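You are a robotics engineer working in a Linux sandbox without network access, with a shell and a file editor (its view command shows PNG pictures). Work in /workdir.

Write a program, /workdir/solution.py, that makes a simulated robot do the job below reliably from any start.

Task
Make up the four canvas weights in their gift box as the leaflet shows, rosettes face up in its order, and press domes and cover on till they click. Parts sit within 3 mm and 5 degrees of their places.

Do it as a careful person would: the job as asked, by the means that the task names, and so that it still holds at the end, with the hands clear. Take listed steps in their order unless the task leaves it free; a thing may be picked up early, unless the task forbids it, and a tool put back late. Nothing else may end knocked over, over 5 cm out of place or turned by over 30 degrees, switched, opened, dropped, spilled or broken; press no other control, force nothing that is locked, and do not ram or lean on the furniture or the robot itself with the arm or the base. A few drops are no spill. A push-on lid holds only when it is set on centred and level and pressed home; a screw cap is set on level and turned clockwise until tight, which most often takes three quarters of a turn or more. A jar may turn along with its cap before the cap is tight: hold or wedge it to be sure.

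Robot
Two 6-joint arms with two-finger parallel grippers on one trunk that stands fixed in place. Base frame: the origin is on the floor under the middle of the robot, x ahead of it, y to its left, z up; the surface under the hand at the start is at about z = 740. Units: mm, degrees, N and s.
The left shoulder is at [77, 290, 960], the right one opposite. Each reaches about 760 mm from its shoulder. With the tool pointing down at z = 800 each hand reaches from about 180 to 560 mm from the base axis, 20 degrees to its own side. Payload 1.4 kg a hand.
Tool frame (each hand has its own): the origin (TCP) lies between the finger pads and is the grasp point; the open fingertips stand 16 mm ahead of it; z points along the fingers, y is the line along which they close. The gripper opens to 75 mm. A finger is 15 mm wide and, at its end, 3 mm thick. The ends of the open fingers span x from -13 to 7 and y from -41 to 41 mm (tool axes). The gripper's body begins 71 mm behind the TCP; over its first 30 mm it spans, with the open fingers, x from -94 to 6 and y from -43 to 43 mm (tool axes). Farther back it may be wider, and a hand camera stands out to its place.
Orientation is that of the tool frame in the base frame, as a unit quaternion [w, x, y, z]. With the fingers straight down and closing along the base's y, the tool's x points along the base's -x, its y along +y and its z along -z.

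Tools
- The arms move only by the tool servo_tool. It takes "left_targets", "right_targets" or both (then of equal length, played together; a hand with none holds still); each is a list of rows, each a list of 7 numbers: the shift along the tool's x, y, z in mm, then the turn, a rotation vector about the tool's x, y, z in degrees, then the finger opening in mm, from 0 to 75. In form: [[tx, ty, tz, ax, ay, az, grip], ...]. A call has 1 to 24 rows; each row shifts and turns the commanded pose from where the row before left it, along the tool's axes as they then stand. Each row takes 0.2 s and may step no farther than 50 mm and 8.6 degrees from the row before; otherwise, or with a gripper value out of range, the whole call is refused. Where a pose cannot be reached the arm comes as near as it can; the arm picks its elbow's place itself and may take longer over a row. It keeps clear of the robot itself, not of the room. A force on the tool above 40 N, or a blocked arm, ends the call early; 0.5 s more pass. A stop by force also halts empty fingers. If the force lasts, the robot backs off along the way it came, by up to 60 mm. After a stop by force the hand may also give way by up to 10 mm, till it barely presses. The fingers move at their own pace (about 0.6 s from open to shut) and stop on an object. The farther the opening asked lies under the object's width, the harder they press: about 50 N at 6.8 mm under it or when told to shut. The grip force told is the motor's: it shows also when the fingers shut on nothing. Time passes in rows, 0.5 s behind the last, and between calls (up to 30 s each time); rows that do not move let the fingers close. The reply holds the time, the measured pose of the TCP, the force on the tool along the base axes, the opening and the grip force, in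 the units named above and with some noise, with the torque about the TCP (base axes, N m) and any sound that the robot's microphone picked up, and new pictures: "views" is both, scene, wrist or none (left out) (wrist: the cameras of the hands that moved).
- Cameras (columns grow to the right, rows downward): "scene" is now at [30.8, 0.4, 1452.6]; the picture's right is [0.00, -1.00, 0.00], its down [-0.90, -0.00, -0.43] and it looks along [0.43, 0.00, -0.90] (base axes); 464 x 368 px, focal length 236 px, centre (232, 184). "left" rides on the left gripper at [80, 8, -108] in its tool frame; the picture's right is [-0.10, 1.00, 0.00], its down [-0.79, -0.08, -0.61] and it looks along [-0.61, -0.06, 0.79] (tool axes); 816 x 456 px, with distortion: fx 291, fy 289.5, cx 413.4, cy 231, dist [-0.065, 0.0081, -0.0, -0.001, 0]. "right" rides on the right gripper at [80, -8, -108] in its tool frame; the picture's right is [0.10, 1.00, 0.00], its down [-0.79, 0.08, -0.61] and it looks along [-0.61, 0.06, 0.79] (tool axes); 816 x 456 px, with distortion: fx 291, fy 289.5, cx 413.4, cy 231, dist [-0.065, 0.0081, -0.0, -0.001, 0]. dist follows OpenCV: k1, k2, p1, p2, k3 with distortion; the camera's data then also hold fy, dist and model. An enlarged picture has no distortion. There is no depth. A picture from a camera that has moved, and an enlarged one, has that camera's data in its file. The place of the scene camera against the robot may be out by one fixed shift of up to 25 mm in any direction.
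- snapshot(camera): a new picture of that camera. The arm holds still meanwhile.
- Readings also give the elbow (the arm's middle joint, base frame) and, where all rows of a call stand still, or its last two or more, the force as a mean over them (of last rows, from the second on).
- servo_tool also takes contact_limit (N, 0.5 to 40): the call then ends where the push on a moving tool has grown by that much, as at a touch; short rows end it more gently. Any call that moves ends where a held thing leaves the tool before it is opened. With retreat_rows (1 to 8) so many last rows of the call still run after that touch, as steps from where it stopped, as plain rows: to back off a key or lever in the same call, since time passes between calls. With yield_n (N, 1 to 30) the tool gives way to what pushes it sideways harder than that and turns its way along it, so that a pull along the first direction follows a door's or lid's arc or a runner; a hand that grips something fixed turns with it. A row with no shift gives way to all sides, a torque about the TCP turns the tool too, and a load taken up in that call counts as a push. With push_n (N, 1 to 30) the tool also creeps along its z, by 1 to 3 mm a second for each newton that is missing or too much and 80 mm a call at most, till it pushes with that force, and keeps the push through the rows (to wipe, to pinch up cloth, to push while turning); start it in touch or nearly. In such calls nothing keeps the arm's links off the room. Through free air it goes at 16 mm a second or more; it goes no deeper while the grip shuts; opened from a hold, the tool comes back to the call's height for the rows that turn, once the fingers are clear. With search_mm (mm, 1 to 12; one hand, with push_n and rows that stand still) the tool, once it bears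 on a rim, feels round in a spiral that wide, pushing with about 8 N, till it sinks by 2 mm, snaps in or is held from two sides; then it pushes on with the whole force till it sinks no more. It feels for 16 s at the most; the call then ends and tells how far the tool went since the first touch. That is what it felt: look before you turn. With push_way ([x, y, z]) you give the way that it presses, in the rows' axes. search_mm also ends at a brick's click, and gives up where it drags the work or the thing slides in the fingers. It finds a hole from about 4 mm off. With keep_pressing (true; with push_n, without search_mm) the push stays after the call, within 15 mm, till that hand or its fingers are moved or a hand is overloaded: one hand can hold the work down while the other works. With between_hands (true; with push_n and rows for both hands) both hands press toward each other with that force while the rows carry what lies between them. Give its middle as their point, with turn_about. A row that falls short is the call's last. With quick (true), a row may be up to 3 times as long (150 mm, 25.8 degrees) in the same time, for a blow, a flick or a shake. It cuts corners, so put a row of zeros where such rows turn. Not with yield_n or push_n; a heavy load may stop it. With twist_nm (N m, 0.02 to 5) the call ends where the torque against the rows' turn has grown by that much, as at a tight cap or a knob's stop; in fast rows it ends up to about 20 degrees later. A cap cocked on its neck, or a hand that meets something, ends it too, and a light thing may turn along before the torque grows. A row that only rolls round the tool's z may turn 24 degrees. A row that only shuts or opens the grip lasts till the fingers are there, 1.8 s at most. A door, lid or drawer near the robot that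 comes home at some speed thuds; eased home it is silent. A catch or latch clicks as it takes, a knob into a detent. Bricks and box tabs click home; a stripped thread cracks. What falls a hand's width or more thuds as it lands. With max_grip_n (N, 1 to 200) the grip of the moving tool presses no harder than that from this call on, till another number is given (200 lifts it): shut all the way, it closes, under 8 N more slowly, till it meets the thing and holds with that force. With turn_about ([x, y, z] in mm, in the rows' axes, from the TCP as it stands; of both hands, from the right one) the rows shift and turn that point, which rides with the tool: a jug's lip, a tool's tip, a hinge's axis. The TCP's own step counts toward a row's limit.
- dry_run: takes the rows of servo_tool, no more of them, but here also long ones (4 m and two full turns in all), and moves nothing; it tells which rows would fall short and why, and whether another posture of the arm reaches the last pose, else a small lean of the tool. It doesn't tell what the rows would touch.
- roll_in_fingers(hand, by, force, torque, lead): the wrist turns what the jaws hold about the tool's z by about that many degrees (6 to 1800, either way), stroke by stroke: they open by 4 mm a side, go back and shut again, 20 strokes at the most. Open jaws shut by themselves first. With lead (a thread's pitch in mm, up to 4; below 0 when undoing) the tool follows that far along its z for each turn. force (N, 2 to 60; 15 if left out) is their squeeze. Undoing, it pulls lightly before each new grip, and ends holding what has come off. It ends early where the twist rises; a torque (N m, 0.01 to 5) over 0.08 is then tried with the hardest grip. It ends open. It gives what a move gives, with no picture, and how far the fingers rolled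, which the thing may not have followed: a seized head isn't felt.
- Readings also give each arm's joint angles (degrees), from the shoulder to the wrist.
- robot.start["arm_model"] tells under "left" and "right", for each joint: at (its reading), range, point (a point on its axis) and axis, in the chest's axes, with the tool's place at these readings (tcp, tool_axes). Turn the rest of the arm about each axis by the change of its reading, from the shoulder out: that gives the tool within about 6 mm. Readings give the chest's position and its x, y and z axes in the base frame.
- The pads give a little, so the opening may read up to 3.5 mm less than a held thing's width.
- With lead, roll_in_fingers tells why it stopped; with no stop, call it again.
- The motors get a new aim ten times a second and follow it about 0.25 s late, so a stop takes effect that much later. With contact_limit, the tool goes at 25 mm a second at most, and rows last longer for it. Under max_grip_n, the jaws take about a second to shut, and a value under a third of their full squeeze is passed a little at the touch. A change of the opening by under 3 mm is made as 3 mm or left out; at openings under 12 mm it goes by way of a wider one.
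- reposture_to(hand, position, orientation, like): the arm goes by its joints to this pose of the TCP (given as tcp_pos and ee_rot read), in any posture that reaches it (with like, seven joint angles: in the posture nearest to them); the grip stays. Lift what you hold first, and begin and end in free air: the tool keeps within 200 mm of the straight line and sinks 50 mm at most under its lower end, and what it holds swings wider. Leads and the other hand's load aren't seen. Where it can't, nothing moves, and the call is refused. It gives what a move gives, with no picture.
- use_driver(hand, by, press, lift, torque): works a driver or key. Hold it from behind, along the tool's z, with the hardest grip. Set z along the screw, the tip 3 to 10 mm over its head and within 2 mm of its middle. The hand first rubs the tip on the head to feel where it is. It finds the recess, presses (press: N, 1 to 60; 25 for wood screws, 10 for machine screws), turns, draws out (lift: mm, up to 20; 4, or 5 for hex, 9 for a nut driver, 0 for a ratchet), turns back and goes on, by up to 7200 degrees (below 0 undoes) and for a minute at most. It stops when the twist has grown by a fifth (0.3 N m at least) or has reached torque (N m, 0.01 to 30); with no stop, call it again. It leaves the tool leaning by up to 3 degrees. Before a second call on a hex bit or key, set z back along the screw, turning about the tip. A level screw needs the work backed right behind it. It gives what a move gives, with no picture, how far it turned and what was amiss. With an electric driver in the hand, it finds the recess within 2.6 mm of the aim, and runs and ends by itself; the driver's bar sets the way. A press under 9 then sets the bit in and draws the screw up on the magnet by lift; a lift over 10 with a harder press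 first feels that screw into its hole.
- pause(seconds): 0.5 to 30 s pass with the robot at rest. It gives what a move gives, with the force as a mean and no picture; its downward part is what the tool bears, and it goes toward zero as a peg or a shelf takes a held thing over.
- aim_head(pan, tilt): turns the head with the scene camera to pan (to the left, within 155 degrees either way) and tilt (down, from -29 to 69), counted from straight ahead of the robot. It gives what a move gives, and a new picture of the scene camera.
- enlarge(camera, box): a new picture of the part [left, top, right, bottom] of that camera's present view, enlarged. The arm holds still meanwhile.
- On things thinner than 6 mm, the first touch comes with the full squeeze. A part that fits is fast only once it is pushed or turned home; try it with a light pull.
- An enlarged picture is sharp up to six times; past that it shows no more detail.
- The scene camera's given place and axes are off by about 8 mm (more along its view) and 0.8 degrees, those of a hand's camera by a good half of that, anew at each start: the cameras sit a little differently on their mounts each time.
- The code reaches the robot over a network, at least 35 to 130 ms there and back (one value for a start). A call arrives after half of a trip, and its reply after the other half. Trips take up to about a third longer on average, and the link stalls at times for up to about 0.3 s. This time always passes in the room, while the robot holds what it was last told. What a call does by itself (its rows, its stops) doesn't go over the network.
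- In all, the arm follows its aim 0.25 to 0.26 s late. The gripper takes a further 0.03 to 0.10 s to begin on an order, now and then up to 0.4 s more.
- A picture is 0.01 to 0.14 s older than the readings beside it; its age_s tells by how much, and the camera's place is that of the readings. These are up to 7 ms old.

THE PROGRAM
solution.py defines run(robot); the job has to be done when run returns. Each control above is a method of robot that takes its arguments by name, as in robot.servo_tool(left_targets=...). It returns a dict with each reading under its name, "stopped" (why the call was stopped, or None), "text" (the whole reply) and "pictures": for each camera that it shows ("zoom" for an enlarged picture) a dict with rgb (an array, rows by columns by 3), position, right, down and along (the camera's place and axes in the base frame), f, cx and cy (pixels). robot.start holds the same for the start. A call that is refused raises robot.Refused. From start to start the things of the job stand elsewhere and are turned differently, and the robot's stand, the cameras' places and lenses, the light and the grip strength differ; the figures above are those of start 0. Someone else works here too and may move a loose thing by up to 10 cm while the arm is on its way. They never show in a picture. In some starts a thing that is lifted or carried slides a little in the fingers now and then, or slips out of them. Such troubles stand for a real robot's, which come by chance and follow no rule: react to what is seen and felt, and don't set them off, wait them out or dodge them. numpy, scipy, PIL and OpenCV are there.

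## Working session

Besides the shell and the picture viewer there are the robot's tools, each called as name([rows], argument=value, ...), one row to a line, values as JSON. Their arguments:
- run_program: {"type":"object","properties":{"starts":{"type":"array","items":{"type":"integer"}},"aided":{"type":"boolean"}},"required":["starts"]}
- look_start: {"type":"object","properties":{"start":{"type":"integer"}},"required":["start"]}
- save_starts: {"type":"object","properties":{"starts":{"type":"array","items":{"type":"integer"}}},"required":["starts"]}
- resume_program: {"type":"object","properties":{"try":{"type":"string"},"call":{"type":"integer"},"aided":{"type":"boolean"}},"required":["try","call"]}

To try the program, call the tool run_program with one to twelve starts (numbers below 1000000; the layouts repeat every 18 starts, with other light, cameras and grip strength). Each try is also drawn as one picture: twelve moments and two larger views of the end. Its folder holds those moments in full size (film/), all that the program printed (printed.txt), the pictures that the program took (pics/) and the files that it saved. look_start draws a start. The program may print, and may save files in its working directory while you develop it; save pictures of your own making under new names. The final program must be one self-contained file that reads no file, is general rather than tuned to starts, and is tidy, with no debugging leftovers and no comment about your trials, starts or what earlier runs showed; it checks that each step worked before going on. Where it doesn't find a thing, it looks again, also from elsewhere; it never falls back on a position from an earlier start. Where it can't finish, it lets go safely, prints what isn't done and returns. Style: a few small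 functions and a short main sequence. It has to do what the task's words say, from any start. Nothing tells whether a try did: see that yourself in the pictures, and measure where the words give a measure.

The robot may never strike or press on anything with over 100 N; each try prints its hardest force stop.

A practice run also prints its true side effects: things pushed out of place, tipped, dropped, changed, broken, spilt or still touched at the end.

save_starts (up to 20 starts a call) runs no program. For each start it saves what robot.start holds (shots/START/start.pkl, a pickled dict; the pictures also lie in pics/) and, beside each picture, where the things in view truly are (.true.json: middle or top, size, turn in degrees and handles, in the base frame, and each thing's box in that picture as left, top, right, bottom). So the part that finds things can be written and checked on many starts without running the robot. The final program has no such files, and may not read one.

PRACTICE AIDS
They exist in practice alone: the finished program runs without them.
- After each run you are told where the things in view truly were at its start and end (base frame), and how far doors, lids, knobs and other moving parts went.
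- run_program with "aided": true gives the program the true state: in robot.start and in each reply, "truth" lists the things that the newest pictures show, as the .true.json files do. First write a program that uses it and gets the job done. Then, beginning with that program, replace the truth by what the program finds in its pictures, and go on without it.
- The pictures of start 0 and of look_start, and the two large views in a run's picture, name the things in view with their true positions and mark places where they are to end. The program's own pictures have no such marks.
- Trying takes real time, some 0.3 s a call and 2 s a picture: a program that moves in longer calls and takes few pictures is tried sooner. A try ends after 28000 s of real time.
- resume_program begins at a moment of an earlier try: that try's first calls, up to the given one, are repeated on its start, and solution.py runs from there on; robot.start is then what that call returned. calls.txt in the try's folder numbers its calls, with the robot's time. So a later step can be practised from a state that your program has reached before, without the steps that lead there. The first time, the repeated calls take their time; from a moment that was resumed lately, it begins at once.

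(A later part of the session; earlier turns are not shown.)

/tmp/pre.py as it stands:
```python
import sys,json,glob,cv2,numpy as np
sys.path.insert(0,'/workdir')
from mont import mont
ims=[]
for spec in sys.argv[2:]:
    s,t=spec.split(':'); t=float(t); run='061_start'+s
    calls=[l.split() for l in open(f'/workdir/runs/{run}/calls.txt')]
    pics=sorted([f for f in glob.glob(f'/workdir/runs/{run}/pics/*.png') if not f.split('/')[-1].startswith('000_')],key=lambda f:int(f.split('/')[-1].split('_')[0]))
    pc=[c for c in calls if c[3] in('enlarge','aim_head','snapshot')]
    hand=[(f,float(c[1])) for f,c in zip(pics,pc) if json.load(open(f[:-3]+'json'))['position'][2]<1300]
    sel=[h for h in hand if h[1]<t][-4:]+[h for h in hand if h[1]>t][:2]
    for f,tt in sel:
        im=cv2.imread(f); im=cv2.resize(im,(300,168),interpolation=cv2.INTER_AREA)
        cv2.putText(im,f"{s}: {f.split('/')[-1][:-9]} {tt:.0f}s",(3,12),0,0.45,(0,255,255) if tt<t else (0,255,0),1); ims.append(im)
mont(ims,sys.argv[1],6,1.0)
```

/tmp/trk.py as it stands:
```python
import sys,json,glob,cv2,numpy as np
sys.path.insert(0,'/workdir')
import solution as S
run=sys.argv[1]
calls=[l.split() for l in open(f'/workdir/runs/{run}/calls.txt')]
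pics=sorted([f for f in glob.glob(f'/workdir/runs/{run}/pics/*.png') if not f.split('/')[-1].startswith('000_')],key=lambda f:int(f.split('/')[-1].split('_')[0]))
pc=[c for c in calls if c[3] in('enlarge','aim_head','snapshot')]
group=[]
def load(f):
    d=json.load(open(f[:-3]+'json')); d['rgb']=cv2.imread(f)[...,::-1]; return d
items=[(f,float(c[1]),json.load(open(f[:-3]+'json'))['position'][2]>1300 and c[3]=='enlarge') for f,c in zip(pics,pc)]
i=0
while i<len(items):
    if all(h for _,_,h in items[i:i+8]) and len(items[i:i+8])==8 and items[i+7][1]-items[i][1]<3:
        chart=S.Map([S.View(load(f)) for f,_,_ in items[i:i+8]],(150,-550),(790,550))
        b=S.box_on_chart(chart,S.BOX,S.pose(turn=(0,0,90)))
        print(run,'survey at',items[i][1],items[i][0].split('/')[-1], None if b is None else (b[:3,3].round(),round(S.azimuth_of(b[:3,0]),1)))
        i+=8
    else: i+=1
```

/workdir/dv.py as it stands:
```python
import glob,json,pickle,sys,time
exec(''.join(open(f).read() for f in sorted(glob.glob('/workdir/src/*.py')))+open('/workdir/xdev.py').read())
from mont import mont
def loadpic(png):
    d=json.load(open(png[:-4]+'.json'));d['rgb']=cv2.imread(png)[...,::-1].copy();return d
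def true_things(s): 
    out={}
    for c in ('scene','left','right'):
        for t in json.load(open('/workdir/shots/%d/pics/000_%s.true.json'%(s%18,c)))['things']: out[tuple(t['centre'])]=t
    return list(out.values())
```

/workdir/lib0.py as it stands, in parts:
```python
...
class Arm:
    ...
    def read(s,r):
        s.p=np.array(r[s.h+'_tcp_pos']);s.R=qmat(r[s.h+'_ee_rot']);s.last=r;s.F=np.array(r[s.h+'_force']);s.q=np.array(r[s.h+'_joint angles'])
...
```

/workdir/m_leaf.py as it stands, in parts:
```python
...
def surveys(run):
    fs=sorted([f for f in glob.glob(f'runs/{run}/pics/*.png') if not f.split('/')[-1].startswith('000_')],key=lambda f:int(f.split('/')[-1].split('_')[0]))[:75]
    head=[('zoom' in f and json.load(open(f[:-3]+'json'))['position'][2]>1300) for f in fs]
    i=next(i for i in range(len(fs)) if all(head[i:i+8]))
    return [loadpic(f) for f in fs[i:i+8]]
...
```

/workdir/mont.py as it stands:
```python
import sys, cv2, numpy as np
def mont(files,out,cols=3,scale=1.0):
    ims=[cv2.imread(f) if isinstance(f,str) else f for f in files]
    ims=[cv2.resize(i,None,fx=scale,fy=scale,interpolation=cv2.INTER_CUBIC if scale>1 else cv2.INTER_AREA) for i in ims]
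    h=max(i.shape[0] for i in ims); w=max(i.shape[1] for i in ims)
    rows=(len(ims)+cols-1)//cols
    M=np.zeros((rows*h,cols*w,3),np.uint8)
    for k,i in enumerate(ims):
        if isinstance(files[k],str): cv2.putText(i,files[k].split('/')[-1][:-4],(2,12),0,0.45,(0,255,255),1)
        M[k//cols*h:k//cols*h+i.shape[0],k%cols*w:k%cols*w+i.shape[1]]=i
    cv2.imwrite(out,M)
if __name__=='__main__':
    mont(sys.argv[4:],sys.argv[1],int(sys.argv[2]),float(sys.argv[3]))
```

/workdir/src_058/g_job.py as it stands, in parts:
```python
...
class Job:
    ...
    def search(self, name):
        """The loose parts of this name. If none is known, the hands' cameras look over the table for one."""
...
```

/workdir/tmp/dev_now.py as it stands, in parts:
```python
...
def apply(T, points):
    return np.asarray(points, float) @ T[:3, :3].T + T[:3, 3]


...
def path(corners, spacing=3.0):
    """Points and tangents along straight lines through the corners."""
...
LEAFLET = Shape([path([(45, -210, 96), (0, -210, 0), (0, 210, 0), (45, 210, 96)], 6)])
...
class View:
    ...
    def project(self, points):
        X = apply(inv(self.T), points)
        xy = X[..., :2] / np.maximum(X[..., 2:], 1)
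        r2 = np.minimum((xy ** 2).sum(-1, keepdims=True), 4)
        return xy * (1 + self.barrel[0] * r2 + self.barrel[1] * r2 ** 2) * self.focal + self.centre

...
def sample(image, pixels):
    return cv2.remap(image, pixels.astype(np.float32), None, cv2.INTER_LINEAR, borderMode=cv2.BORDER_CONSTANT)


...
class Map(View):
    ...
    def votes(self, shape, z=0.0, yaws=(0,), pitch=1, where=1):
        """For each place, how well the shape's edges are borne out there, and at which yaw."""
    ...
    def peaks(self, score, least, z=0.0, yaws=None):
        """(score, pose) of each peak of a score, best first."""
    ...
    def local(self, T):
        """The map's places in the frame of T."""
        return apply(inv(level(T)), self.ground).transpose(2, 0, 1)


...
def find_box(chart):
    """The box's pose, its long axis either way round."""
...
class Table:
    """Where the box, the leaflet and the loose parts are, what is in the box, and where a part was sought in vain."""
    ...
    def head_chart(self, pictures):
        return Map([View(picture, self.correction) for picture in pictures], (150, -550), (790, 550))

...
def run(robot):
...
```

```bash
cd /workdir; for s in $(seq 101 112); do [ $s != 109 ] && python3 /tmp/trk.py 064_start$s & done 2>&1 | sort -s -k1,1 | awk '$4>115'; wait; grep -v -E "^$" runs/065_start109/log.txt | sed -n 5,66p | cut -c1-230
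```

```text
064_start101 survey at 732.2 636_zoom.png (array([427., -64., 770.]), np.float64(87.2))
064_start101 survey at 837.9 709_zoom.png (array([433., -65., 745.]), np.float64(87.1))
064_start102 survey at 252.0 208_zoom.png (array([397.,  52., 752.]), np.float64(132.6))
064_start102 survey at 609.5 512_zoom.png (array([395.,  52., 752.]), np.float64(132.0))
064_start102 survey at 657.6 536_zoom.png (array([395.,  52., 752.]), np.float64(132.0))
064_start102 survey at 936.1 748_zoom.png (array([395.,  52., 753.]), np.float64(132.1))
064_start103 survey at 783.7 656_zoom.png (array([341., -86., 774.]), np.float64(92.3))
064_start103 survey at 820.0 673_zoom.png (array([339., -86., 774.]), np.float64(91.3))
064_start103 survey at 864.7 690_zoom.png (array([341., -86., 773.]), np.float64(92.3))
064_start103 survey at 981.4 767_zoom.png (array([341., -86., 774.]), np.float64(92.3))
064_start103 survey at 1073.9 828_zoom.png (array([341., -89., 774.]), np.float64(92.6))
064_start104 survey at 243.5 200_zoom.png (array([470.,  38., 746.]), np.float64(90.8))
064_start106 survey at 1018.4 798_zoom.png (array([372., 134., 749.]), np.float64(95.2))
064_start108 survey at 179.9 140_zoom.png (array([343.,  73., 756.]), np.float64(88.0))
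064_start108 survey at 354.1 285_zoom.png (array([343.,  73., 756.]), np.float64(88.0))
064_start108 survey at 1186.8 939_zoom.png (array([341.,  72., 759.]), np.float64(88.1))
064_start111 survey at 518.7 460_zoom.png (array([450.,  71., 753.]), np.float64(90.3))
8| == shell -84 left 3.65 28 -18
10| crept=0.09 loc=[-1.4 -0.7 -1.3] z=-1.30 sup=0.92 looks=0.95 crept=0.31 loc=[-0.1 0.1 0.4] z=-0.87 sup=0.91 looks=0.99 miss=[0.1 0.1 -0.1] w=47.30
10| crept=0.37 held=[0.1 -0.1 0.2 0.2] sup=0.86 crept=0.65 held=[0.3 -0.1 -0.1 -0.1] sup=0.83 box=0.91 moved=[-0.3 -1.4 -0.4] miss=[-5.8 1.4 10.9]
11| crept=0.32 held=[-0.3 0.0 0.1 0.1] sup=0.83 box=0.90 moved=[0.4 0.3 0.1] miss=[-0.7 -0.3 0.1]
12| crept=0.29 box=0.93 moved=[-0.5 -0.7 -0.1] RES [-0.6 -0.4 0.3 -0.1 0.0] 0.91 1.00
13| == shell -28 right 4.05 28 53
15| crept=0.26 loc=[3.9 3.3 2.2] z=2.21 sup=0.86 looks=0.98 crept=0.59 loc=[-1.7 1.0 0.3] z=2.49 sup=0.92 looks=0.98 miss=[2.3 -0.4 -1.6] w=47.50
15| crept=0.32 held=[0.5 0.2 0.0 -0.3] sup=0.87 crept=0.31 held=[-0.3 0.0 0.1 0.2] sup=0.80 box=0.95 moved=[0.6 1.6 0.2] miss=[-1.0 -3.8 15.0]
16| crept=0.16 held=[-0.0 0.0 0.0 -0.0] sup=0.82 box=0.89 moved=[-0.6 2.0 0.3] miss=[0.9 -2.0 -0.4]
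17| crept=0.57 held=[0.3 -0.0 -0.1 -0.1] sup=0.84 box=0.89 moved=[-0.2 0.4 -0.3] miss=[-0.2 -0.1 -0.6]
18| crept=0.41 box=0.86 moved=[0.2 -0.9 0.3] RES [0.5 0.4 0.0 -0.0 -0.1] 0.90 1.00
19| == shell 28 left 7.38 41 -16
21| crept=0.39 loc=[-1.2 -0.8 -0.6] z=-0.60 sup=0.89 looks=1.00 crept=0.21 loc=[0.6 2.4 -0.0] z=-0.60 sup=0.83 looks=0.87 miss=[-1.8 -1.4 1.2] w=47.00
21| crept=0.51 held=[0.5 0.1 0.3 0.0] sup=0.81 crept=0.53 held=[1.6 -0.0 -0.4 -0.1] sup=0.79 box=0.78 moved=[0.2 -3.1 0.2] miss=[-4.0 0.4 13.8]
22| crept=0.12 held=[-1.7 -0.0 0.4 0.2] sup=0.81 box=0.73 moved=[1.7 1.9 0.2] miss=[-2.6 -0.4 1.1]
23| BLOCKED crept=0.60 held=[-0.2 0.0 0.0 0.0] sup=0.81 box=0.69 moved=[0.3 -0.4 1.0] miss=[-7.1 3.4 -0.6]
24| crept=0.34 held=[0.3 -0.0 -0.1 -0.1] sup=0.83 box=0.71 moved=[-1.9 -1.1 -0.6] miss=[0.5 0.9 -1.6]
25| crept=0.33 box=0.81 moved=[-0.5 -1.2 -0.4] RES [0.3 0.1 -0.1 0.0 -0.1] 0.87 0.93
26| == shell 84 right 2.02 0 -1
28| crept=0.50 loc=[0.5 2.6 0.7] z=0.75 sup=0.91 looks=1.00 crept=0.17 loc=[-0.8 0.3 0.5] z=1.21 sup=0.88 looks=1.00 miss=[0.9 -0.4 -1.1] w=47.30
28| crept=0.31 held=[0.4 0.0 0.3 0.3] sup=0.85 crept=0.81 held=[-0.2 -0.0 0.1 0.2] sup=0.89 box=0.92 moved=[0.8 0.9 -0.6] miss=[-0.9 -4.1 13.7]
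29| crept=0.47 held=[0.3 -0.0 -0.3 -0.3] sup=0.89 box=0.92 moved=[-1.2 2.6 0.3] miss=[0.9 -3.6 -0.8]
30| crept=0.70 held=[-0.0 0.0 -0.0 0.0] sup=0.89 box=0.89 moved=[0.5 -0.7 0.2] miss=[-1.0 -0.1 -2.2]
31| crept=0.93 held=[0.1 -0.0 -0.1 -0.1] sup=0.90 box=0.89 moved=[0.3 -0.5 0.0] miss=[-0.1 0.1 0.4]
32| crept=0.69 box=0.92 moved=[0.7 -0.9 0.5] RES [0.0 0.3 0.1 0.4 -0.4] 0.88 1.00
33| == slug -84 left 4.24 41 -10
34| crept=1.19 loc=[-13.6 -0.8 -0.9] z=-0.94 sup=0.22 looks=1.00 TROUBLE the slug part is not where it was
34| BOX=[-1.3 1.3 -0.1] head=0.71 by=[-1.2 -2.1 1.1] map re648,-350 ye594,-271 bl583,-340 do350,-92 do418,-227 do368,-350 do457,-442 sl354,82 sl431,101 sl611,217 sl655,104
34| == slug -84 left 2.95 28 -8
36| crept=0.29 loc=[-1.7 -1.1 0.3] z=0.31 sup=0.94 looks=1.00 crept=0.29 loc=[0.3 1.5 0.1] z=0.42 sup=0.92 looks=1.00 miss=[-1.3 -0.8 -1.2] w=29.00
36| crept=0.34 held=[0.2 0.0 0.4 -0.1] sup=0.98 crept=0.18 held=[-0.0 -0.0 -0.1 0.1] sup=0.98 box=0.82 moved=[-0.6 0.3 -1.3] shell=[-0.3 -0.2] s=0.79 miss=[-3.7 -0.2 7.4]
37| BLOCKED crept=0.28 held=[-0.4 0.1 0.2 0.1] sup=0.99 box=0.80 moved=[2.3 2.7 1.2] shell=[-0.1 0.2] s=0.80 miss=[-6.6 1.3 -0.9]
38| crept=0.37 held=[-0.7 0.0 0.3 0.2] sup=0.94 box=0.85 moved=[-1.0 -1.0 -0.7] shell=[0.1 0.3] s=0.81 miss=[0.0 1.4 0.4]
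39| crept=0.53 held=[0.7 0.0 -0.3 -0.2] sup=0.95 box=0.76 moved=[0.1 -0.0 0.2] shell=[0.2 -0.6] s=0.81 miss=[-0.2 -0.0 -1.8]
40| crept=0.28 box=0.70 moved=[-1.0 2.3 -0.6] RES [-0.3 1.3 0.1 -0.1 -0.1] 0.97 1.00
41| == slug -28 left 4.96 41 -33
43| crept=0.27 loc=[1.2 1.3 0.1] z=0.11 sup=0.88 looks=1.00 crept=0.19 loc=[-0.2 -0.1 0.3] z=0.41 sup=0.94 looks=1.00 miss=[1.6 -0.3 -0.8] w=29.00
43| crept=1.63 held=[0.5 0.0 0.3 -0.3] sup=0.98 crept=0.44 held=[-1.4 0.0 -1.3 0.4] sup=0.98 box=0.69 moved=[-0.1 0.8 0.6] shell=[0.5 0.0] s=0.83 miss=[-5.6 1.1 8.7]
44| BLOCKED crept=0.11 held=[1.2 -0.0 -0.3 -0.3] sup=0.99 box=0.64 moved=[2.3 1.9 1.0] shell=[0.4 -0.8] s=0.87 miss=[-1.9 -3.0 -0.6]
45| crept=0.37 held=[-0.7 0.0 0.2 0.1] sup=0.99 box=0.74 moved=[0.0 -0.0 -0.0] shell=[0.4 -0.9] s=0.84 miss=[-0.1 0.1 2.1]
46| crept=0.19 held=[1.7 -0.1 -0.5 -0.2] sup=0.88 box=0.74 moved=[-0.1 -0.4 -0.0] shell=[0.5 -1.0] s=0.84 miss=[-0.5 -0.3 -1.9]
47| crept=0.72 box=0.77 moved=[-11.0 8.0 -0.9] RES [0.3 -0.2 0.1 -0.0 0.2] 0.98 1.00
48| == slug 28 right 3.07 20 47
50| crept=0.25 loc=[3.9 3.2 1.7] z=1.69 sup=0.95 looks=1.00 crept=0.17 loc=[0.3 -0.1 -0.2] z=1.49 sup=0.98 looks=1.00 miss=[-0.3 1.1 -0.1] w=29.00
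50| crept=0.17 held=[0.1 0.0 0.2 -0.1] sup=0.99 crept=0.48 held=[-0.4 -0.0 0.2 0.2] sup=0.99 box=0.85 moved=[1.2 0.8 -0.0] shell=[0.2 0.2] s=0.86 miss=[-4.0 -3.0 9.6]
51| crept=0.24 held=[0.6 0.0 -0.3 -0.3] sup=0.97 box=0.81 moved=[-0.5 1.6 -0.3] shell=[0.4 -0.0] s=0.88 miss=[0.6 -0.7 0.6]
52| crept=0.19 held=[0.2 0.0 -0.1 -0.1] sup=0.97 box=0.84 moved=[-0.3 0.5 0.1] shell=[0.4 -0.0] s=0.88 miss=[0.6 -0.5 -0.0]
53| crept=0.15 held=[-0.1 0.0 0.1 -0.0] sup=0.99 box=0.78 moved=[0.2 -0.4 0.6] shell=[-0.2 -0.4] s=0.87 miss=[2.1 0.6 -0.1]
54| crept=0.31 held=[0.2 -0.0 -0.1 -0.0] sup=0.99 box=0.87 moved=[0.0 -0.5 -0.1] shell=[-0.2 -0.4] s=0.92 miss=[0.0 0.7 -0.3]
55| crept=0.32 box=0.74 moved=[0.5 -0.9 0.3] RES [-0.2 0.8 -0.1 -0.4 0.2] 1.00 1.00
56| == slug 84 right 1.57 10 52
58| crept=0.17 loc=[2.3 4.6 1.3] z=1.33 sup=0.92 looks=1.00 crept=0.07 loc=[-0.6 0.1 0.8] z=2.09 sup=0.93 looks=1.00 miss=[0.0 1.1 -0.4] w=29.00
58| crept=0.56 held=[0.1 -0.0 0.2 0.1] sup=0.98 crept=0.28 held=[0.8 0.0 -0.7 -0.5] sup=0.98 box=0.82 moved=[-0.6 0.7 -1.0] shell=[0.1 -0.0] s=0.84 miss=[-0.8 -2.5 13.6]
59| BLOCKED crept=0.47 held=[0.4 -0.0 -0.3 -0.3] sup=0.97 box=0.86 moved=[0.2 0.2 1.2] shell=[0.1 0.0] s=0.89 miss=[-3.2 -0.3 0.0]
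60| crept=0.18 held=[-1.6 -0.0 1.4 1.1] sup=0.99 box=0.82 moved=[-0.2 0.9 0.0] shell=[0.1 -0.2] s=0.88 miss=[-1.1 -1.8 -0.6]
61| crept=0.34 held=[1.1 0.1 -1.0 -0.7] sup=0.97 box=0.81 moved=[-0.1 -0.4 0.2] shell=[0.1 -0.2] s=0.86 miss=[1.1 1.3 0.4]
62| crept=0.67 held=[0.7 0.0 -0.5 -0.5] sup=0.96 box=0.80 moved=[0.5 -0.8 -0.3] shell=[-0.1 -0.3] s=0.89 miss=[0.4 1.4 0.4]
63| crept=0.24 held=[-1.5 -0.0 1.3 1.0] sup=0.96 box=0.83 moved=[0.2 -0.8 -0.1] shell=[-0.2 -0.3] s=0.87 miss=[0.2 -0.5 2.7]
64| crept=0.38 held=[0.5 0.0 -0.5 -0.3] sup=0.95 box=0.84 moved=[-0.1 0.3 -0.2] shell=[-0.2 -0.3] s=0.89 miss=[0.2 -0.3 0.3]
65| crept=0.50 box=0.77 moved=[0.2 -0.8 -0.2] RES [-0.1 0.6 -0.0 -0.1 0.4] 1.00 1.00
66| == red -84 None inf 0 0
66| TROUBLE the red part is out of reach
```

```bash
cd /workdir; nproc; cat > m_leaf3.py <<'E'
from m_leaf import *
cv2.setNumThreads(1)
FOOT=path([(0,-200,0),(0,200,0)],6)[:,:3]
def bright(ch,X): return np.median(sample(ch.image,ch.project(X)[None]).sum(2))
def two(run):
    try: ps=surveys(run)
    except Exception: return None
    s=int(run.split('start')[1]); tb=Table(None); tb.correction=np.eye(4); ch=tb.head_chart(ps)
    box=find_box(ch)
    score,yaws=ch.votes(LEAFLET,0,np.arange(-30,31,2),2)
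    score=score*(ch.ground[...,0]>box[0,3]+60)
    top=ch.peaks(score,0.3,0,yaws)
    x,y,_=ch.local(top[0][1])
    false=ch.peaks(score*(x<-25),0.25,0,yaws)
    r=lambda T:[bright(ch,apply(T,FOOT+(d,0,0)))/max(bright(ch,apply(T,FOOT-(d,0,0))),1) for d in (6,10,16)]
    return s,top[0][0],top[0][1][0,3],r(top[0][1]),np.max([r(T) for _,T in false] or [[0,0,0]],0)
runs={}
for r in sorted(os.listdir('runs')):
    if 'start' in r and int(r[:3])>=30 and os.path.exists(f'runs/{r}/pics') and len(os.listdir(f'runs/{r}/pics'))>200: runs[r.split('start')[1]]=r
out=[o for o in Pool(4).map(two,list(runs.values())) if o]
np.set_printoptions(precision=2)
for o in out:
    if o[0]%18==1: print(o[0],round(o[1],2),o[2],np.array(o[3]),o[4])
rest=[o for o in out if o[0]%18!=1]
print(len(rest),'true min',np.min([o[3] for o in rest],0),'5%',np.percentile([o[3] for o in rest],5,0),'false max',np.max([o[4] for o in rest],0),'95%',np.percentile([o[4] for o in rest],95,0))
print(sorted((round(o[3][1],2),o[0]) for o in rest)[:6]); print(sorted((round(o[4][1],2),o[0]) for o in rest)[-6:])
E
time OMP_NUM_THREADS=1 python3 m_leaf3.py
```

```text
2
19 0.38 774.0 [1.52 1.37 0.47] [1.1  1.09 1.09]
37 0.38 662.0 [1.11 1.09 1.09] [1.03 0.99 0.97]
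55 0.41 772.0 [1.6  1.35 1.35] [1.11 1.1  1.11]
73 0.51 758.0 [1.62 1.16 1.36] [1.11 1.1  1.13]
91 0.38 668.0 [1.1  1.1  1.09] [1.   0.99 0.98]
109 0.38 684.0 [1.09 1.09 1.1 ] [0.99 0.93 0.92]
70 true min [1.43 1.17 1.28] 5% [1.49 1.21 1.31] false max [3.56 2.81 2.28] 95% [3.16 2.51 2.18]
[(np.float32(1.17), 15), (np.float32(1.17), 58), (np.float32(1.19), 69), (np.float32(1.21), 30), (np.float32(1.21), 105), (np.float32(1.22), 92)]
[(np.float32(2.5), 47), (np.float32(2.51), 49), (np.float32(2.52), 64), (np.float32(2.61), 101), (np.float32(2.64), 85), (np.float32(2.81), 65)]
real	3m33.149s
user	6m54.732s
sys	0m2.822s
```

```bash
cd /workdir; sed -i "s/run='061_start'+s/run=('061_start' if int(s)<101 else '064_start')+s/" /tmp/pre.py; python3 /tmp/pre.py /tmp/m.jpg 101:732.2 101:837.9 102:252 102:609.5 102:657.6 102:936.1 104:243.5 106:1018.4; python3 /tmp/pre.py /tmp/m2.jpg 103:783.7 103:864.7 103:981.4 103:1073.9 108:354.1 108:1186.8 111:518.7
```

```text
(no output)
```

View /tmp/m.jpg

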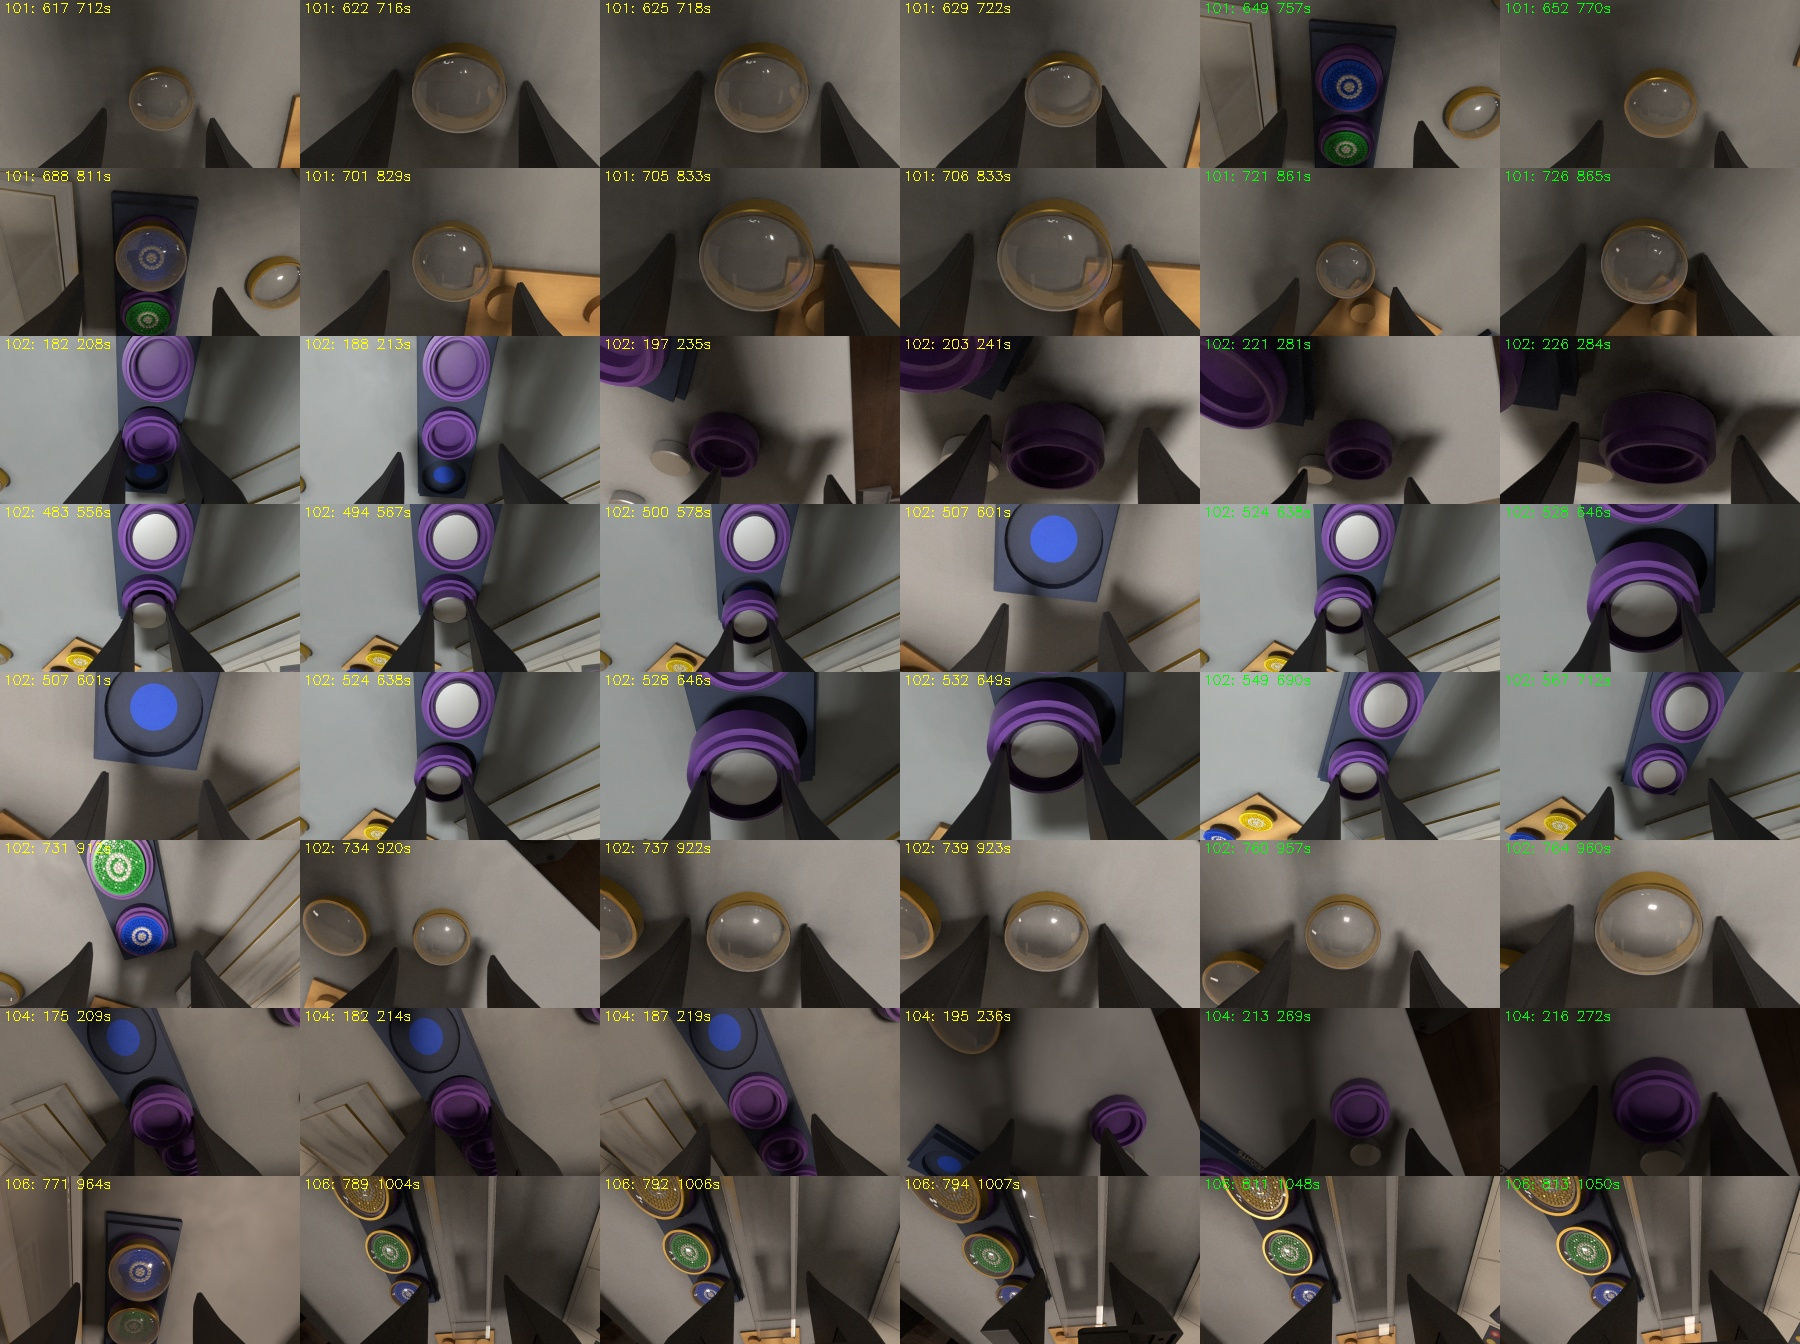

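View /tmp/m2.jpg

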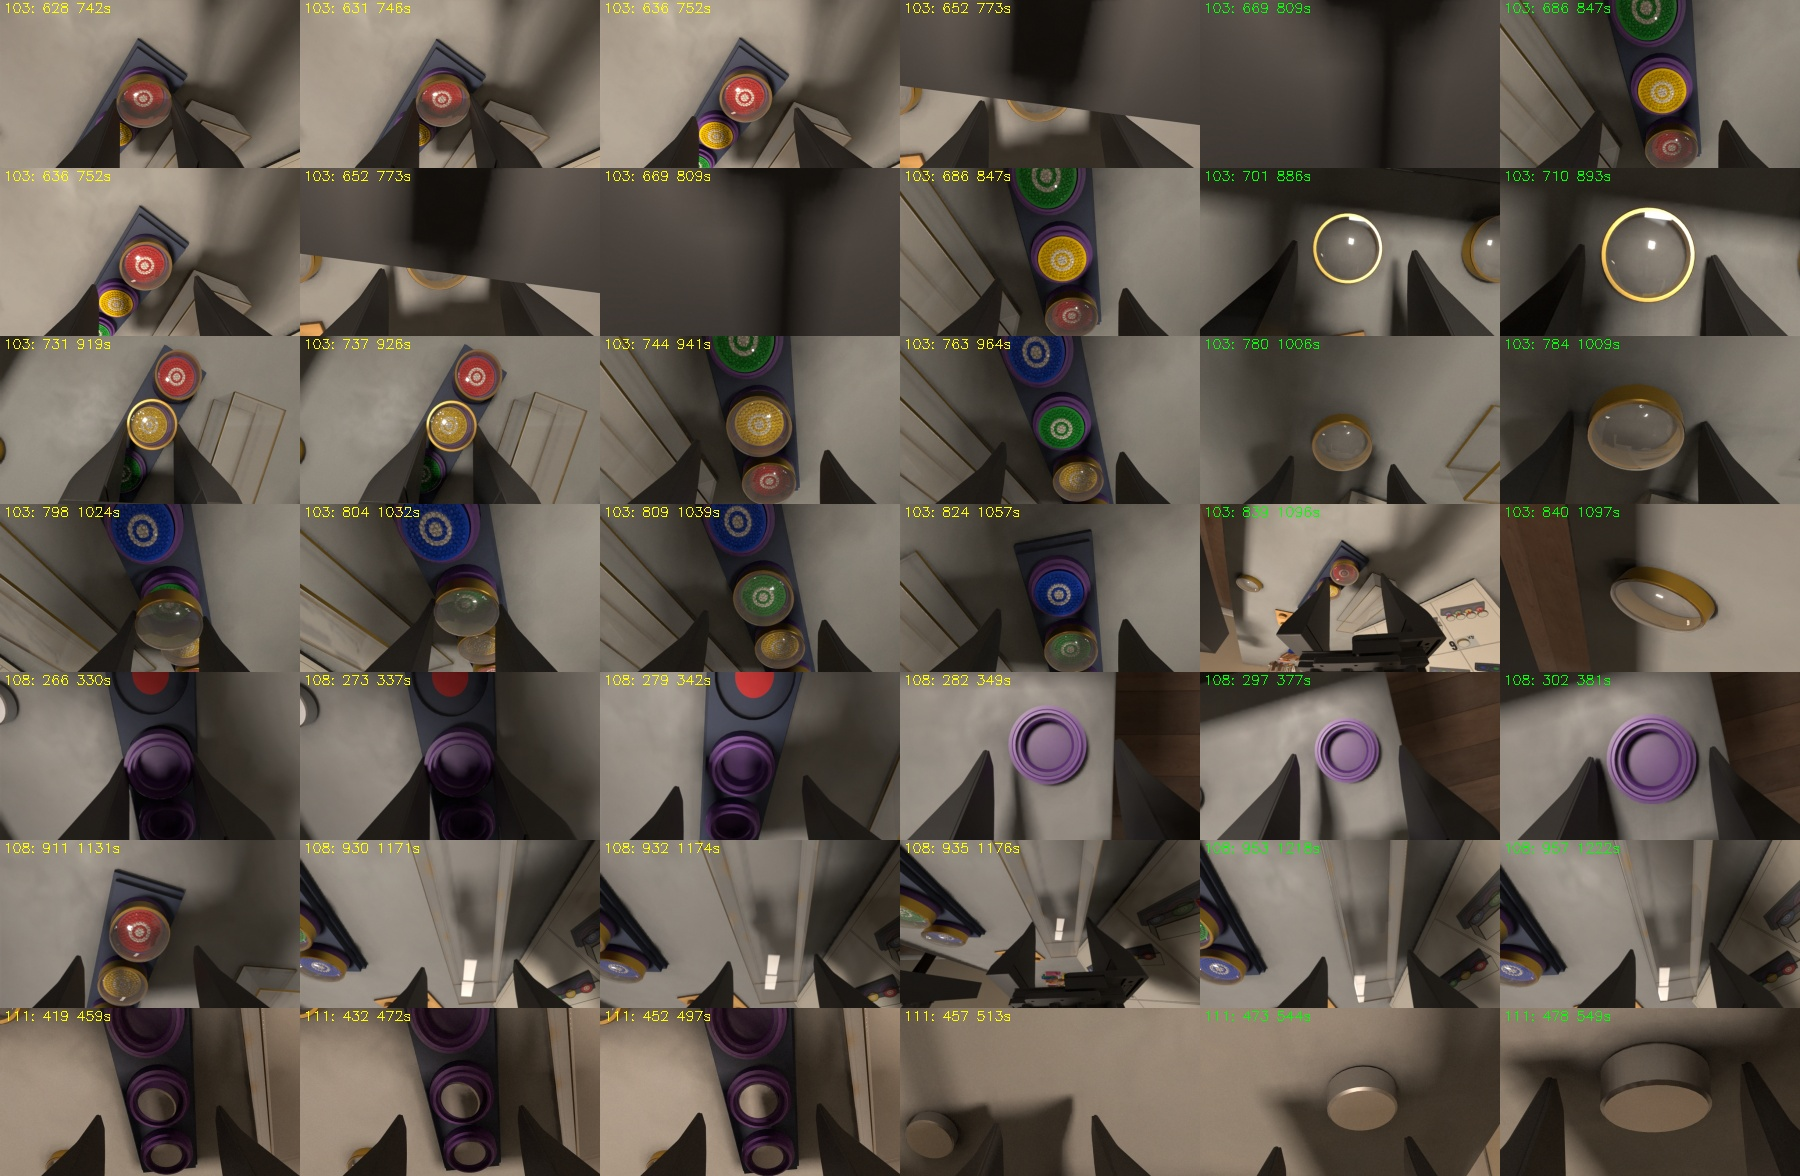

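```bash
cd /workdir; cat > m_rel2.py <<'E'
import re,glob,numpy as np
rows=[]
for f in sorted(glob.glob('runs/0[456]*/log.txt')):
    if int(f.split('/')[1][:3])<43: continue
    L=open(f).read().split('\n'); name=None
    for i,l in enumerate(L):
        m=re.search(r'== (\w+) (-?\d+) (\w+) (\S+) (-?\d+)',l)
        if m: name,tilt=m.group(1),int(m.group(5))
        if name=='slug' and 'shell=' in l and 'miss=' in l and i+1<len(L) and 'shell=' not in L[i+1]:
            miss=[float(v) for v in re.findall(r'miss=\[([^\]]*)\]',l)[-1].split()]
            mv=re.search(r'moved=\[([^\]]*)\]',L[i+1]); res=re.search(r'RES \[([^\]]*)\]',L[i+1])
            if abs(miss[0])>1.4 or abs(miss[1])>1.4: continue
            move=np.hypot(*[float(v) for v in mv.group(1).split()][:2]) if mv else 99
            r=[float(v) for v in res.group(1).split()] if res else [9,9,9,99,99]
            rows.append((tilt,miss[2],np.hypot(*miss[:2]),move,np.hypot(r[3],r[4])>9 or r[2]>4,f.split('/')[1],i))
print(len(rows))
A=np.array([r[:5] for r in rows],float)
for lo,hi in((-9,-2),(-2,-1.5),(-1.5,-1),(-1,-.5),(-.5,0),(0,.5),(.5,1),(1,9)):
    k=(A[:,1]>=lo)&(A[:,1]<hi); print('z',lo,hi,'n',k.sum(),'moved>4',(A[k,3]>4).sum(),'not in',int(A[k,4].sum()))
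for t in sorted(set(A[:,0])):
    k=A[:,0]==t; print('tilt',t,'n',k.sum(),'moved>4',(A[k,3]>4).sum(),'not in',int(A[k,4].sum()))
for r in rows:
    if r[3]>4 or r[4]: print([round(float(v),1) for v in r[:5]],r[5:])
E
python3 m_rel2.py; cat src/i_round.py | sed -n 1,140p; grep -n "def release" -A6 src/d_arm.py; grep -n "def persist" -A22 src/g_job.py
```

```text
145
z -9 -2 n 2 moved>4 1 not in 0
z -2 -1.5 n 3 moved>4 2 not in 0
z -1.5 -1 n 5 moved>4 1 not in 0
z -1 -0.5 n 20 moved>4 2 not in 0
z -0.5 0 n 55 moved>4 1 not in 0
z 0 0.5 n 44 moved>4 1 not in 0
z 0.5 1 n 13 moved>4 2 not in 0
z 1 9 n 3 moved>4 0 not in 0
tilt -32.0 n 1 moved>4 0 not in 0
tilt -24.0 n 3 moved>4 1 not in 0
tilt -12.0 n 16 moved>4 2 not in 0
tilt 0.0 n 84 moved>4 2 not in 0
tilt 10.0 n 5 moved>4 0 not in 0
tilt 20.0 n 17 moved>4 2 not in 0
tilt 28.0 n 8 moved>4 2 not in 0
tilt 35.0 n 5 moved>4 0 not in 0
tilt 41.0 n 6 moved>4 1 not in 0
[0.0, 0.7, 0.3, 4.0, 0.0] ('043_start58', 38)
[28.0, 0.3, 0.1, 8.1, 0.0] ('043_start58', 44)
[-24.0, -0.8, 1.0, 4.2, 0.0] ('043_start59', 45)
[0.0, -1.0, 0.8, 5.0, 0.0] ('043_start61', 32)
[-12.0, -0.4, 0.5, 4.8, 0.0] ('048_start62', 75)
[20.0, -2.0, 0.1, 6.3, 0.0] ('048_start65', 43)
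[28.0, 0.5, 0.6, 6.1, 0.0] ('048_start76', 53)
[-12.0, -1.3, 0.3, 6.0, 0.0] ('058_start80', 36)
[20.0, -2.1, 0.4, 4.4, 0.0] ('058_start83', 42)
[41.0, -1.9, 0.6, 13.6, 0.0] ('065_start109', 44)


# ---------------------------------------------------------------- shells, slugs, discs and domes

def install(job, name, pocket):
    """One go at getting a round part into its place. True once it is seen to sit there."""
    table = job.table
    if not job.load:
        if (job.brought or table.missing(name)) and confirm(job, name, pocket):
            table.placed.append(Part(name, table.seat(name, pocket)))
            return True
        fetch(job, name, pocket)
    return deliver(job, pocket)


def fetch(job, name, pocket):
    """Picks up a part of this name: one that has gone astray on the box, else the one that lies toward the pocket."""
    table, goal = job.table, job.table.over_seat(name, pocket)
    parts = sorted(job.search(name), key=lambda part: part.T[1, 3])
    parts = [part for part in parts if table.on_box(part.T[:3, 3])] or parts
    rank = sum(table.over_seat(name, x)[1] < goal[1] for x in POCKETS if x > pocket)
    part = parts[min(rank, len(parts) - 1)]
    plan = table.plan(job.arms, part, goal, relay=15)
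    note("==", name, pocket, plan.arm and plan.arm.side, plan.cost, plan.tilt, int(plan.azimuth), end=True)  #D
    if plan.arm is None:
        job.doubt(part, "is out of reach")
    pick(job, plan, part)


def pick(job, plan, part):
    """Grips a part and lifts it."""
    table, arm, kind = job.table, job.use(plan.arm), part.kind

    def hand(height):
        return hand_pose(part.T[:3, 3] + UP * height, plan.azimuth, plan.tilt)
    on_box = table.on_box(part.T[:3, 3])
    floor = table.box[2, 3] + kind.floor if on_box else TABLE
    dip = 5.5 * np.sin(np.radians(abs(plan.tilt)))
    grip = max(kind.grip + dip / 2, floor + 0.5 + dip - part.T[2, 3])
    arm.opening = table.opening(kind, part.T[:3, 3])
    arm.travel(hand(kind.height + 20), CARRY)
    job.find_again(arm, part, 5 if on_box else 18)
    arm.settle(hand(kind.height + 6), (3, 3))
    for _ in range(3):
        arm.settle(hand(grip), (1.5, kind.leeway))
        job.find_again(arm, part, 3)
        miss = (arm.tip - hand(grip))[:3, 3]
        if norm(miss[:2]) < 2.5 and abs(miss[2]) < kind.leeway + 0.4:
            break
    if norm(miss[:2]) > 4 or abs(miss[2]) > kind.leeway + 1.2:
        raise Trouble(f"the fingers do not get round the {part.name} part")
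    note(miss=miss)  #D
    job.lift(arm, part, Load)
    job.load.measure()


def deliver(job, pocket):
    """Lets the carried part into its seat, or sets it down where it can be gripped better."""
    load, table = job.load, job.table
    part, kind, arm = load.part, load.part.kind, job.use(load.arm)
    plan = table.grip_at(arm, load.tilt, kind, pose(table.over_seat(part.name, pocket)))
    load.tries += 1
    if plan.cost > 15 or load.tries > 2 or load.overhang() > 6:
        return set_down(job, table.over_seat(part.name, pocket))

    def place(height):
        """The pose of the part at this height over the rim of its seat, or as low as the fingertips allow."""
        lowest = kind.floor + 1 + load.overhang() - kind.seat - kind.rim
        return pose(table.over_seat(part.name, pocket) + UP * max(height, lowest), UP * plan.azimuth)
    job.brought = True
    arm.travel(load.hand(place(18)), CARRY)
    for attempt in range(9):
        view = arm.look(around(place(0)[:3, 3], 50, 15, 25))
        load.measure(view)
        table.track_box(view, load.shapes())
        table.track_shell(view, pocket, load.shapes())
        miss = (load.T - place(DROP))[:3, 3]
        note(miss=miss, end=True); show(view, load.shapes() + [(table.assembly(), table.box)], "lower")  #D
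        if norm(miss[:2]) < kind.play + 0.1 * attempt and miss[2] < 0.6 + 0.2 * attempt:
            return job.let_go()
        if not arm.settle(load.hand(place(DROP)), (kind.play - 0.1, 0.8), [load.held[:3, 3]]):
            note("BLOCKED")  #D
            arm.rise(7)
    raise Trouble(f"the {part.name} part does not come to rest over its seat")


def set_down(job, goal=None):
    """Puts the carried part on a bare place from which it can be brought to goal."""
    load, table, options = job.load, job.table, []
    tilt = np.clip(load.tilt, min(TILTS), max(TILTS))
    for spot in table.free_spots():
        plan = table.grip_at(load.arm, tilt, load.part.kind, pose(spot))
        if plan.cost < np.inf:
            onward = 0 if goal is None else table.plan(job.arms, Part(load.part.name, pose(spot)), goal).cost
            options.append((plan.cost + min(onward, 50), *spot, plan.azimuth))
        if options and (min(options)[0] < 2 or len(options) > 10):
            break
    if not options:
        raise Trouble(f"there is no room to set the {load.part.name} part down")
    _, *spot, azimuth = min(options)
    note("== down", np.array(spot), min(options)[0], end=True)  #D
    hand = hand_pose(spot, azimuth, tilt)
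    hand[:3, 3] += spot - (hand @ load.held)[:3, 3]
    lowest = apply(hand, [*apply(load.held, load.part.kind.shape.points), (-6, 0, 0), (6, 0, 0)])[:, 2].min()
    hand = raised(hand, TABLE + 1 - lowest)
    load.arm.travel(raised(hand, 12), CARRY)
    load.arm.settle(hand, (3, 1.2))
    load.check()
    table.loose.append(Part(load.part.name, pose(spot)))
    job.let_go()


def confirm(job, name, pocket):
    """Sees to it that a part lying at its seat sits home in it. False if there is none, or if it has to be gripped anew."""
    table, kind = job.table, KINDS[name]
    plan = table.access(job.arms, Part(name, pose(table.over_seat(name, pocket))))
    arm = job.use(plan.arm)

    def hand(T, height=0):
        return hand_pose(apply(T, UP * kind.height) + UP * height, plan.azimuth, plan.tilt)
    for attempt in range(4):
        arm.opening = 75
        above = hand(table.box @ table.seat(name, pocket), 24)
        arm.travel(above, above[2, 3] if norm(arm.tip[:2, 3] - above[:2, 3]) < 20 else CARRY)
        T = inspect(table, arm, name, pocket)
        if T is None:
            job.account_for(name)
            return False
        seat = table.box @ table.seat(name, pocket)
        astray = inv(seat) @ T
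        if name == "dome" and job.snaps() > job.heard:
            return True
        way = heading(azimuth_of((seat - T)[:3, 3]))
        if norm(astray[:2, 3]) < 2.5 and astray[2, 3] < kind.proud and lean_of(astray) < kind.lean:
            if name != "dome" or press_home(arm, hand(T)):
                return True
        elif attempt == 3 or norm(astray[:2, 3]) > 6:
            break
        elif name == "slug" and attempt > 0 and lean_of(astray) > kind.lean:
            uphill = -heading(azimuth_of(T[:3, 2]))
212:    def release(self):
213-        """Opens the fingers a little and draws them back."""
214-        self.grip(min(75, self.width + 10))
215-        self.glide(self.tip @ pose(-30 * UP), step=8)
216-
217-    def rise(self, by):
218-        self.glide(raised(self.tip, by), step=8)
194:    def persist(self, rounds, step, *details):
195-        """Repeats a step until it reports that its part is home. After trouble it takes stock as soon as the hands are free."""
196-        trouble, self.heard, self.brought = None, self.snaps(), False
197-        for _ in range(rounds):
198-            try:
199-                if self.free_hands() and trouble:
200-                    self.survey()
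201-                    trouble = None
202-                if step(self, *details):
203-                    return
204-            except (Trouble, self.table.robot.Refused) as error:
205-                note("TROUBLE", error, end=True)  #D
206-                trouble = error
207-                for arm in self.arms:
208-                    arm.shunned.append(arm.tip)
209-        raise Trouble(trouble or "a part does not get into its place")
210-
211-    def snaps(self):
212-        return sum(arm.snaps for arm in self.arms)
213-
214-    def lift(self, arm, part, holder):
215-        """Shuts the fingers on a part and lifts it a little."""
216-        arm.anchor(arm.read)
```

```bash
cd /workdir && ls && ls src && wc -l src/*.py && cat build.sh && cp -r src src_064 2>/dev/null; ls -d src_*
```

```text
build.sh
dv.py
exp1.py
exp10.py
exp11.py
exp12.py
exp13.py
exp14.py
exp15.py
exp16.py
exp17.py
exp18.py
exp19.py
exp2.py
exp20.py
exp21.py
exp23.py
exp24.py
exp25.py
exp26.py
exp27.py
exp28.py
exp29.py
exp3.py
exp30.py
exp31.py
exp32.py
exp33.py
exp4.py
exp5.py
exp6.py
exp7.py
exp8.py
exp9.py
kin.py
lg.sh
lg2.sh
lib0.py
log.txt
m_109.py
m_109b.py
m_box.py
m_c.py
m_cal.py
m_cal2.py
m_cov.py
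m_cplan.py
m_ctrav.py
m_det.py
m_dome.py
m_dome2.py
m_dry.py
m_dry2.py
m_dry3.py
m_dry4.py
m_dry5.py
m_false.py
m_fin.py
m_fing.py
m_fr.py
m_ins.py
m_ins2.py
m_leaf.py
m_leaf2.py
m_leaf3.py
m_map.py
m_ms.py
m_ms2.py
m_o.py
m_ov.py
m_pas.py
m_plan.py
m_plan2.py
m_r2.py
m_raw.py
m_reach.py
m_rel.py
m_rel2.py
m_res.py
m_round.py
m_servo.py
m_servo2.py
m_slip.py
m_slug.py
m_top.py
m_wedge.py
m_wr.py
m_z.py
mont.py
pics
runs
shots
solution.py
src
src_035
src_039
src_043
src_048
src_058
st.sh
start0
tmp
trace.txt
vis0.py
x_cfg.py
xdev.py
a_geometry.py
b_shapes.py
c_views.py
d_arm.py
e_find.py
f_table.py
g_job.py
h_load.py
i_round.py
j_cover.py
k_main.py
   81 src/a_geometry.py
   86 src/b_shapes.py
  170 src/c_views.py
  288 src/d_arm.py
  102 src/e_find.py
  223 src/f_table.py
  230 src/g_job.py
  104 src/h_load.py
  176 src/i_round.py
  203 src/j_cover.py
   31 src/k_main.py
 1694 total
#!/bin/bash
# ./build.sh [extra files] -> dev build ; ./build.sh final -> stripped
cd /workdir
if [ "$1" = final ]; then cat src/*.py | grep -v '#D$' > solution.py; else cat src/*.py "$@" > solution.py; fi
python3 -c "import ast;ast.parse(open('/workdir/solution.py').read())"
src_035
src_039
src_043
src_048
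src_058
src_064
```

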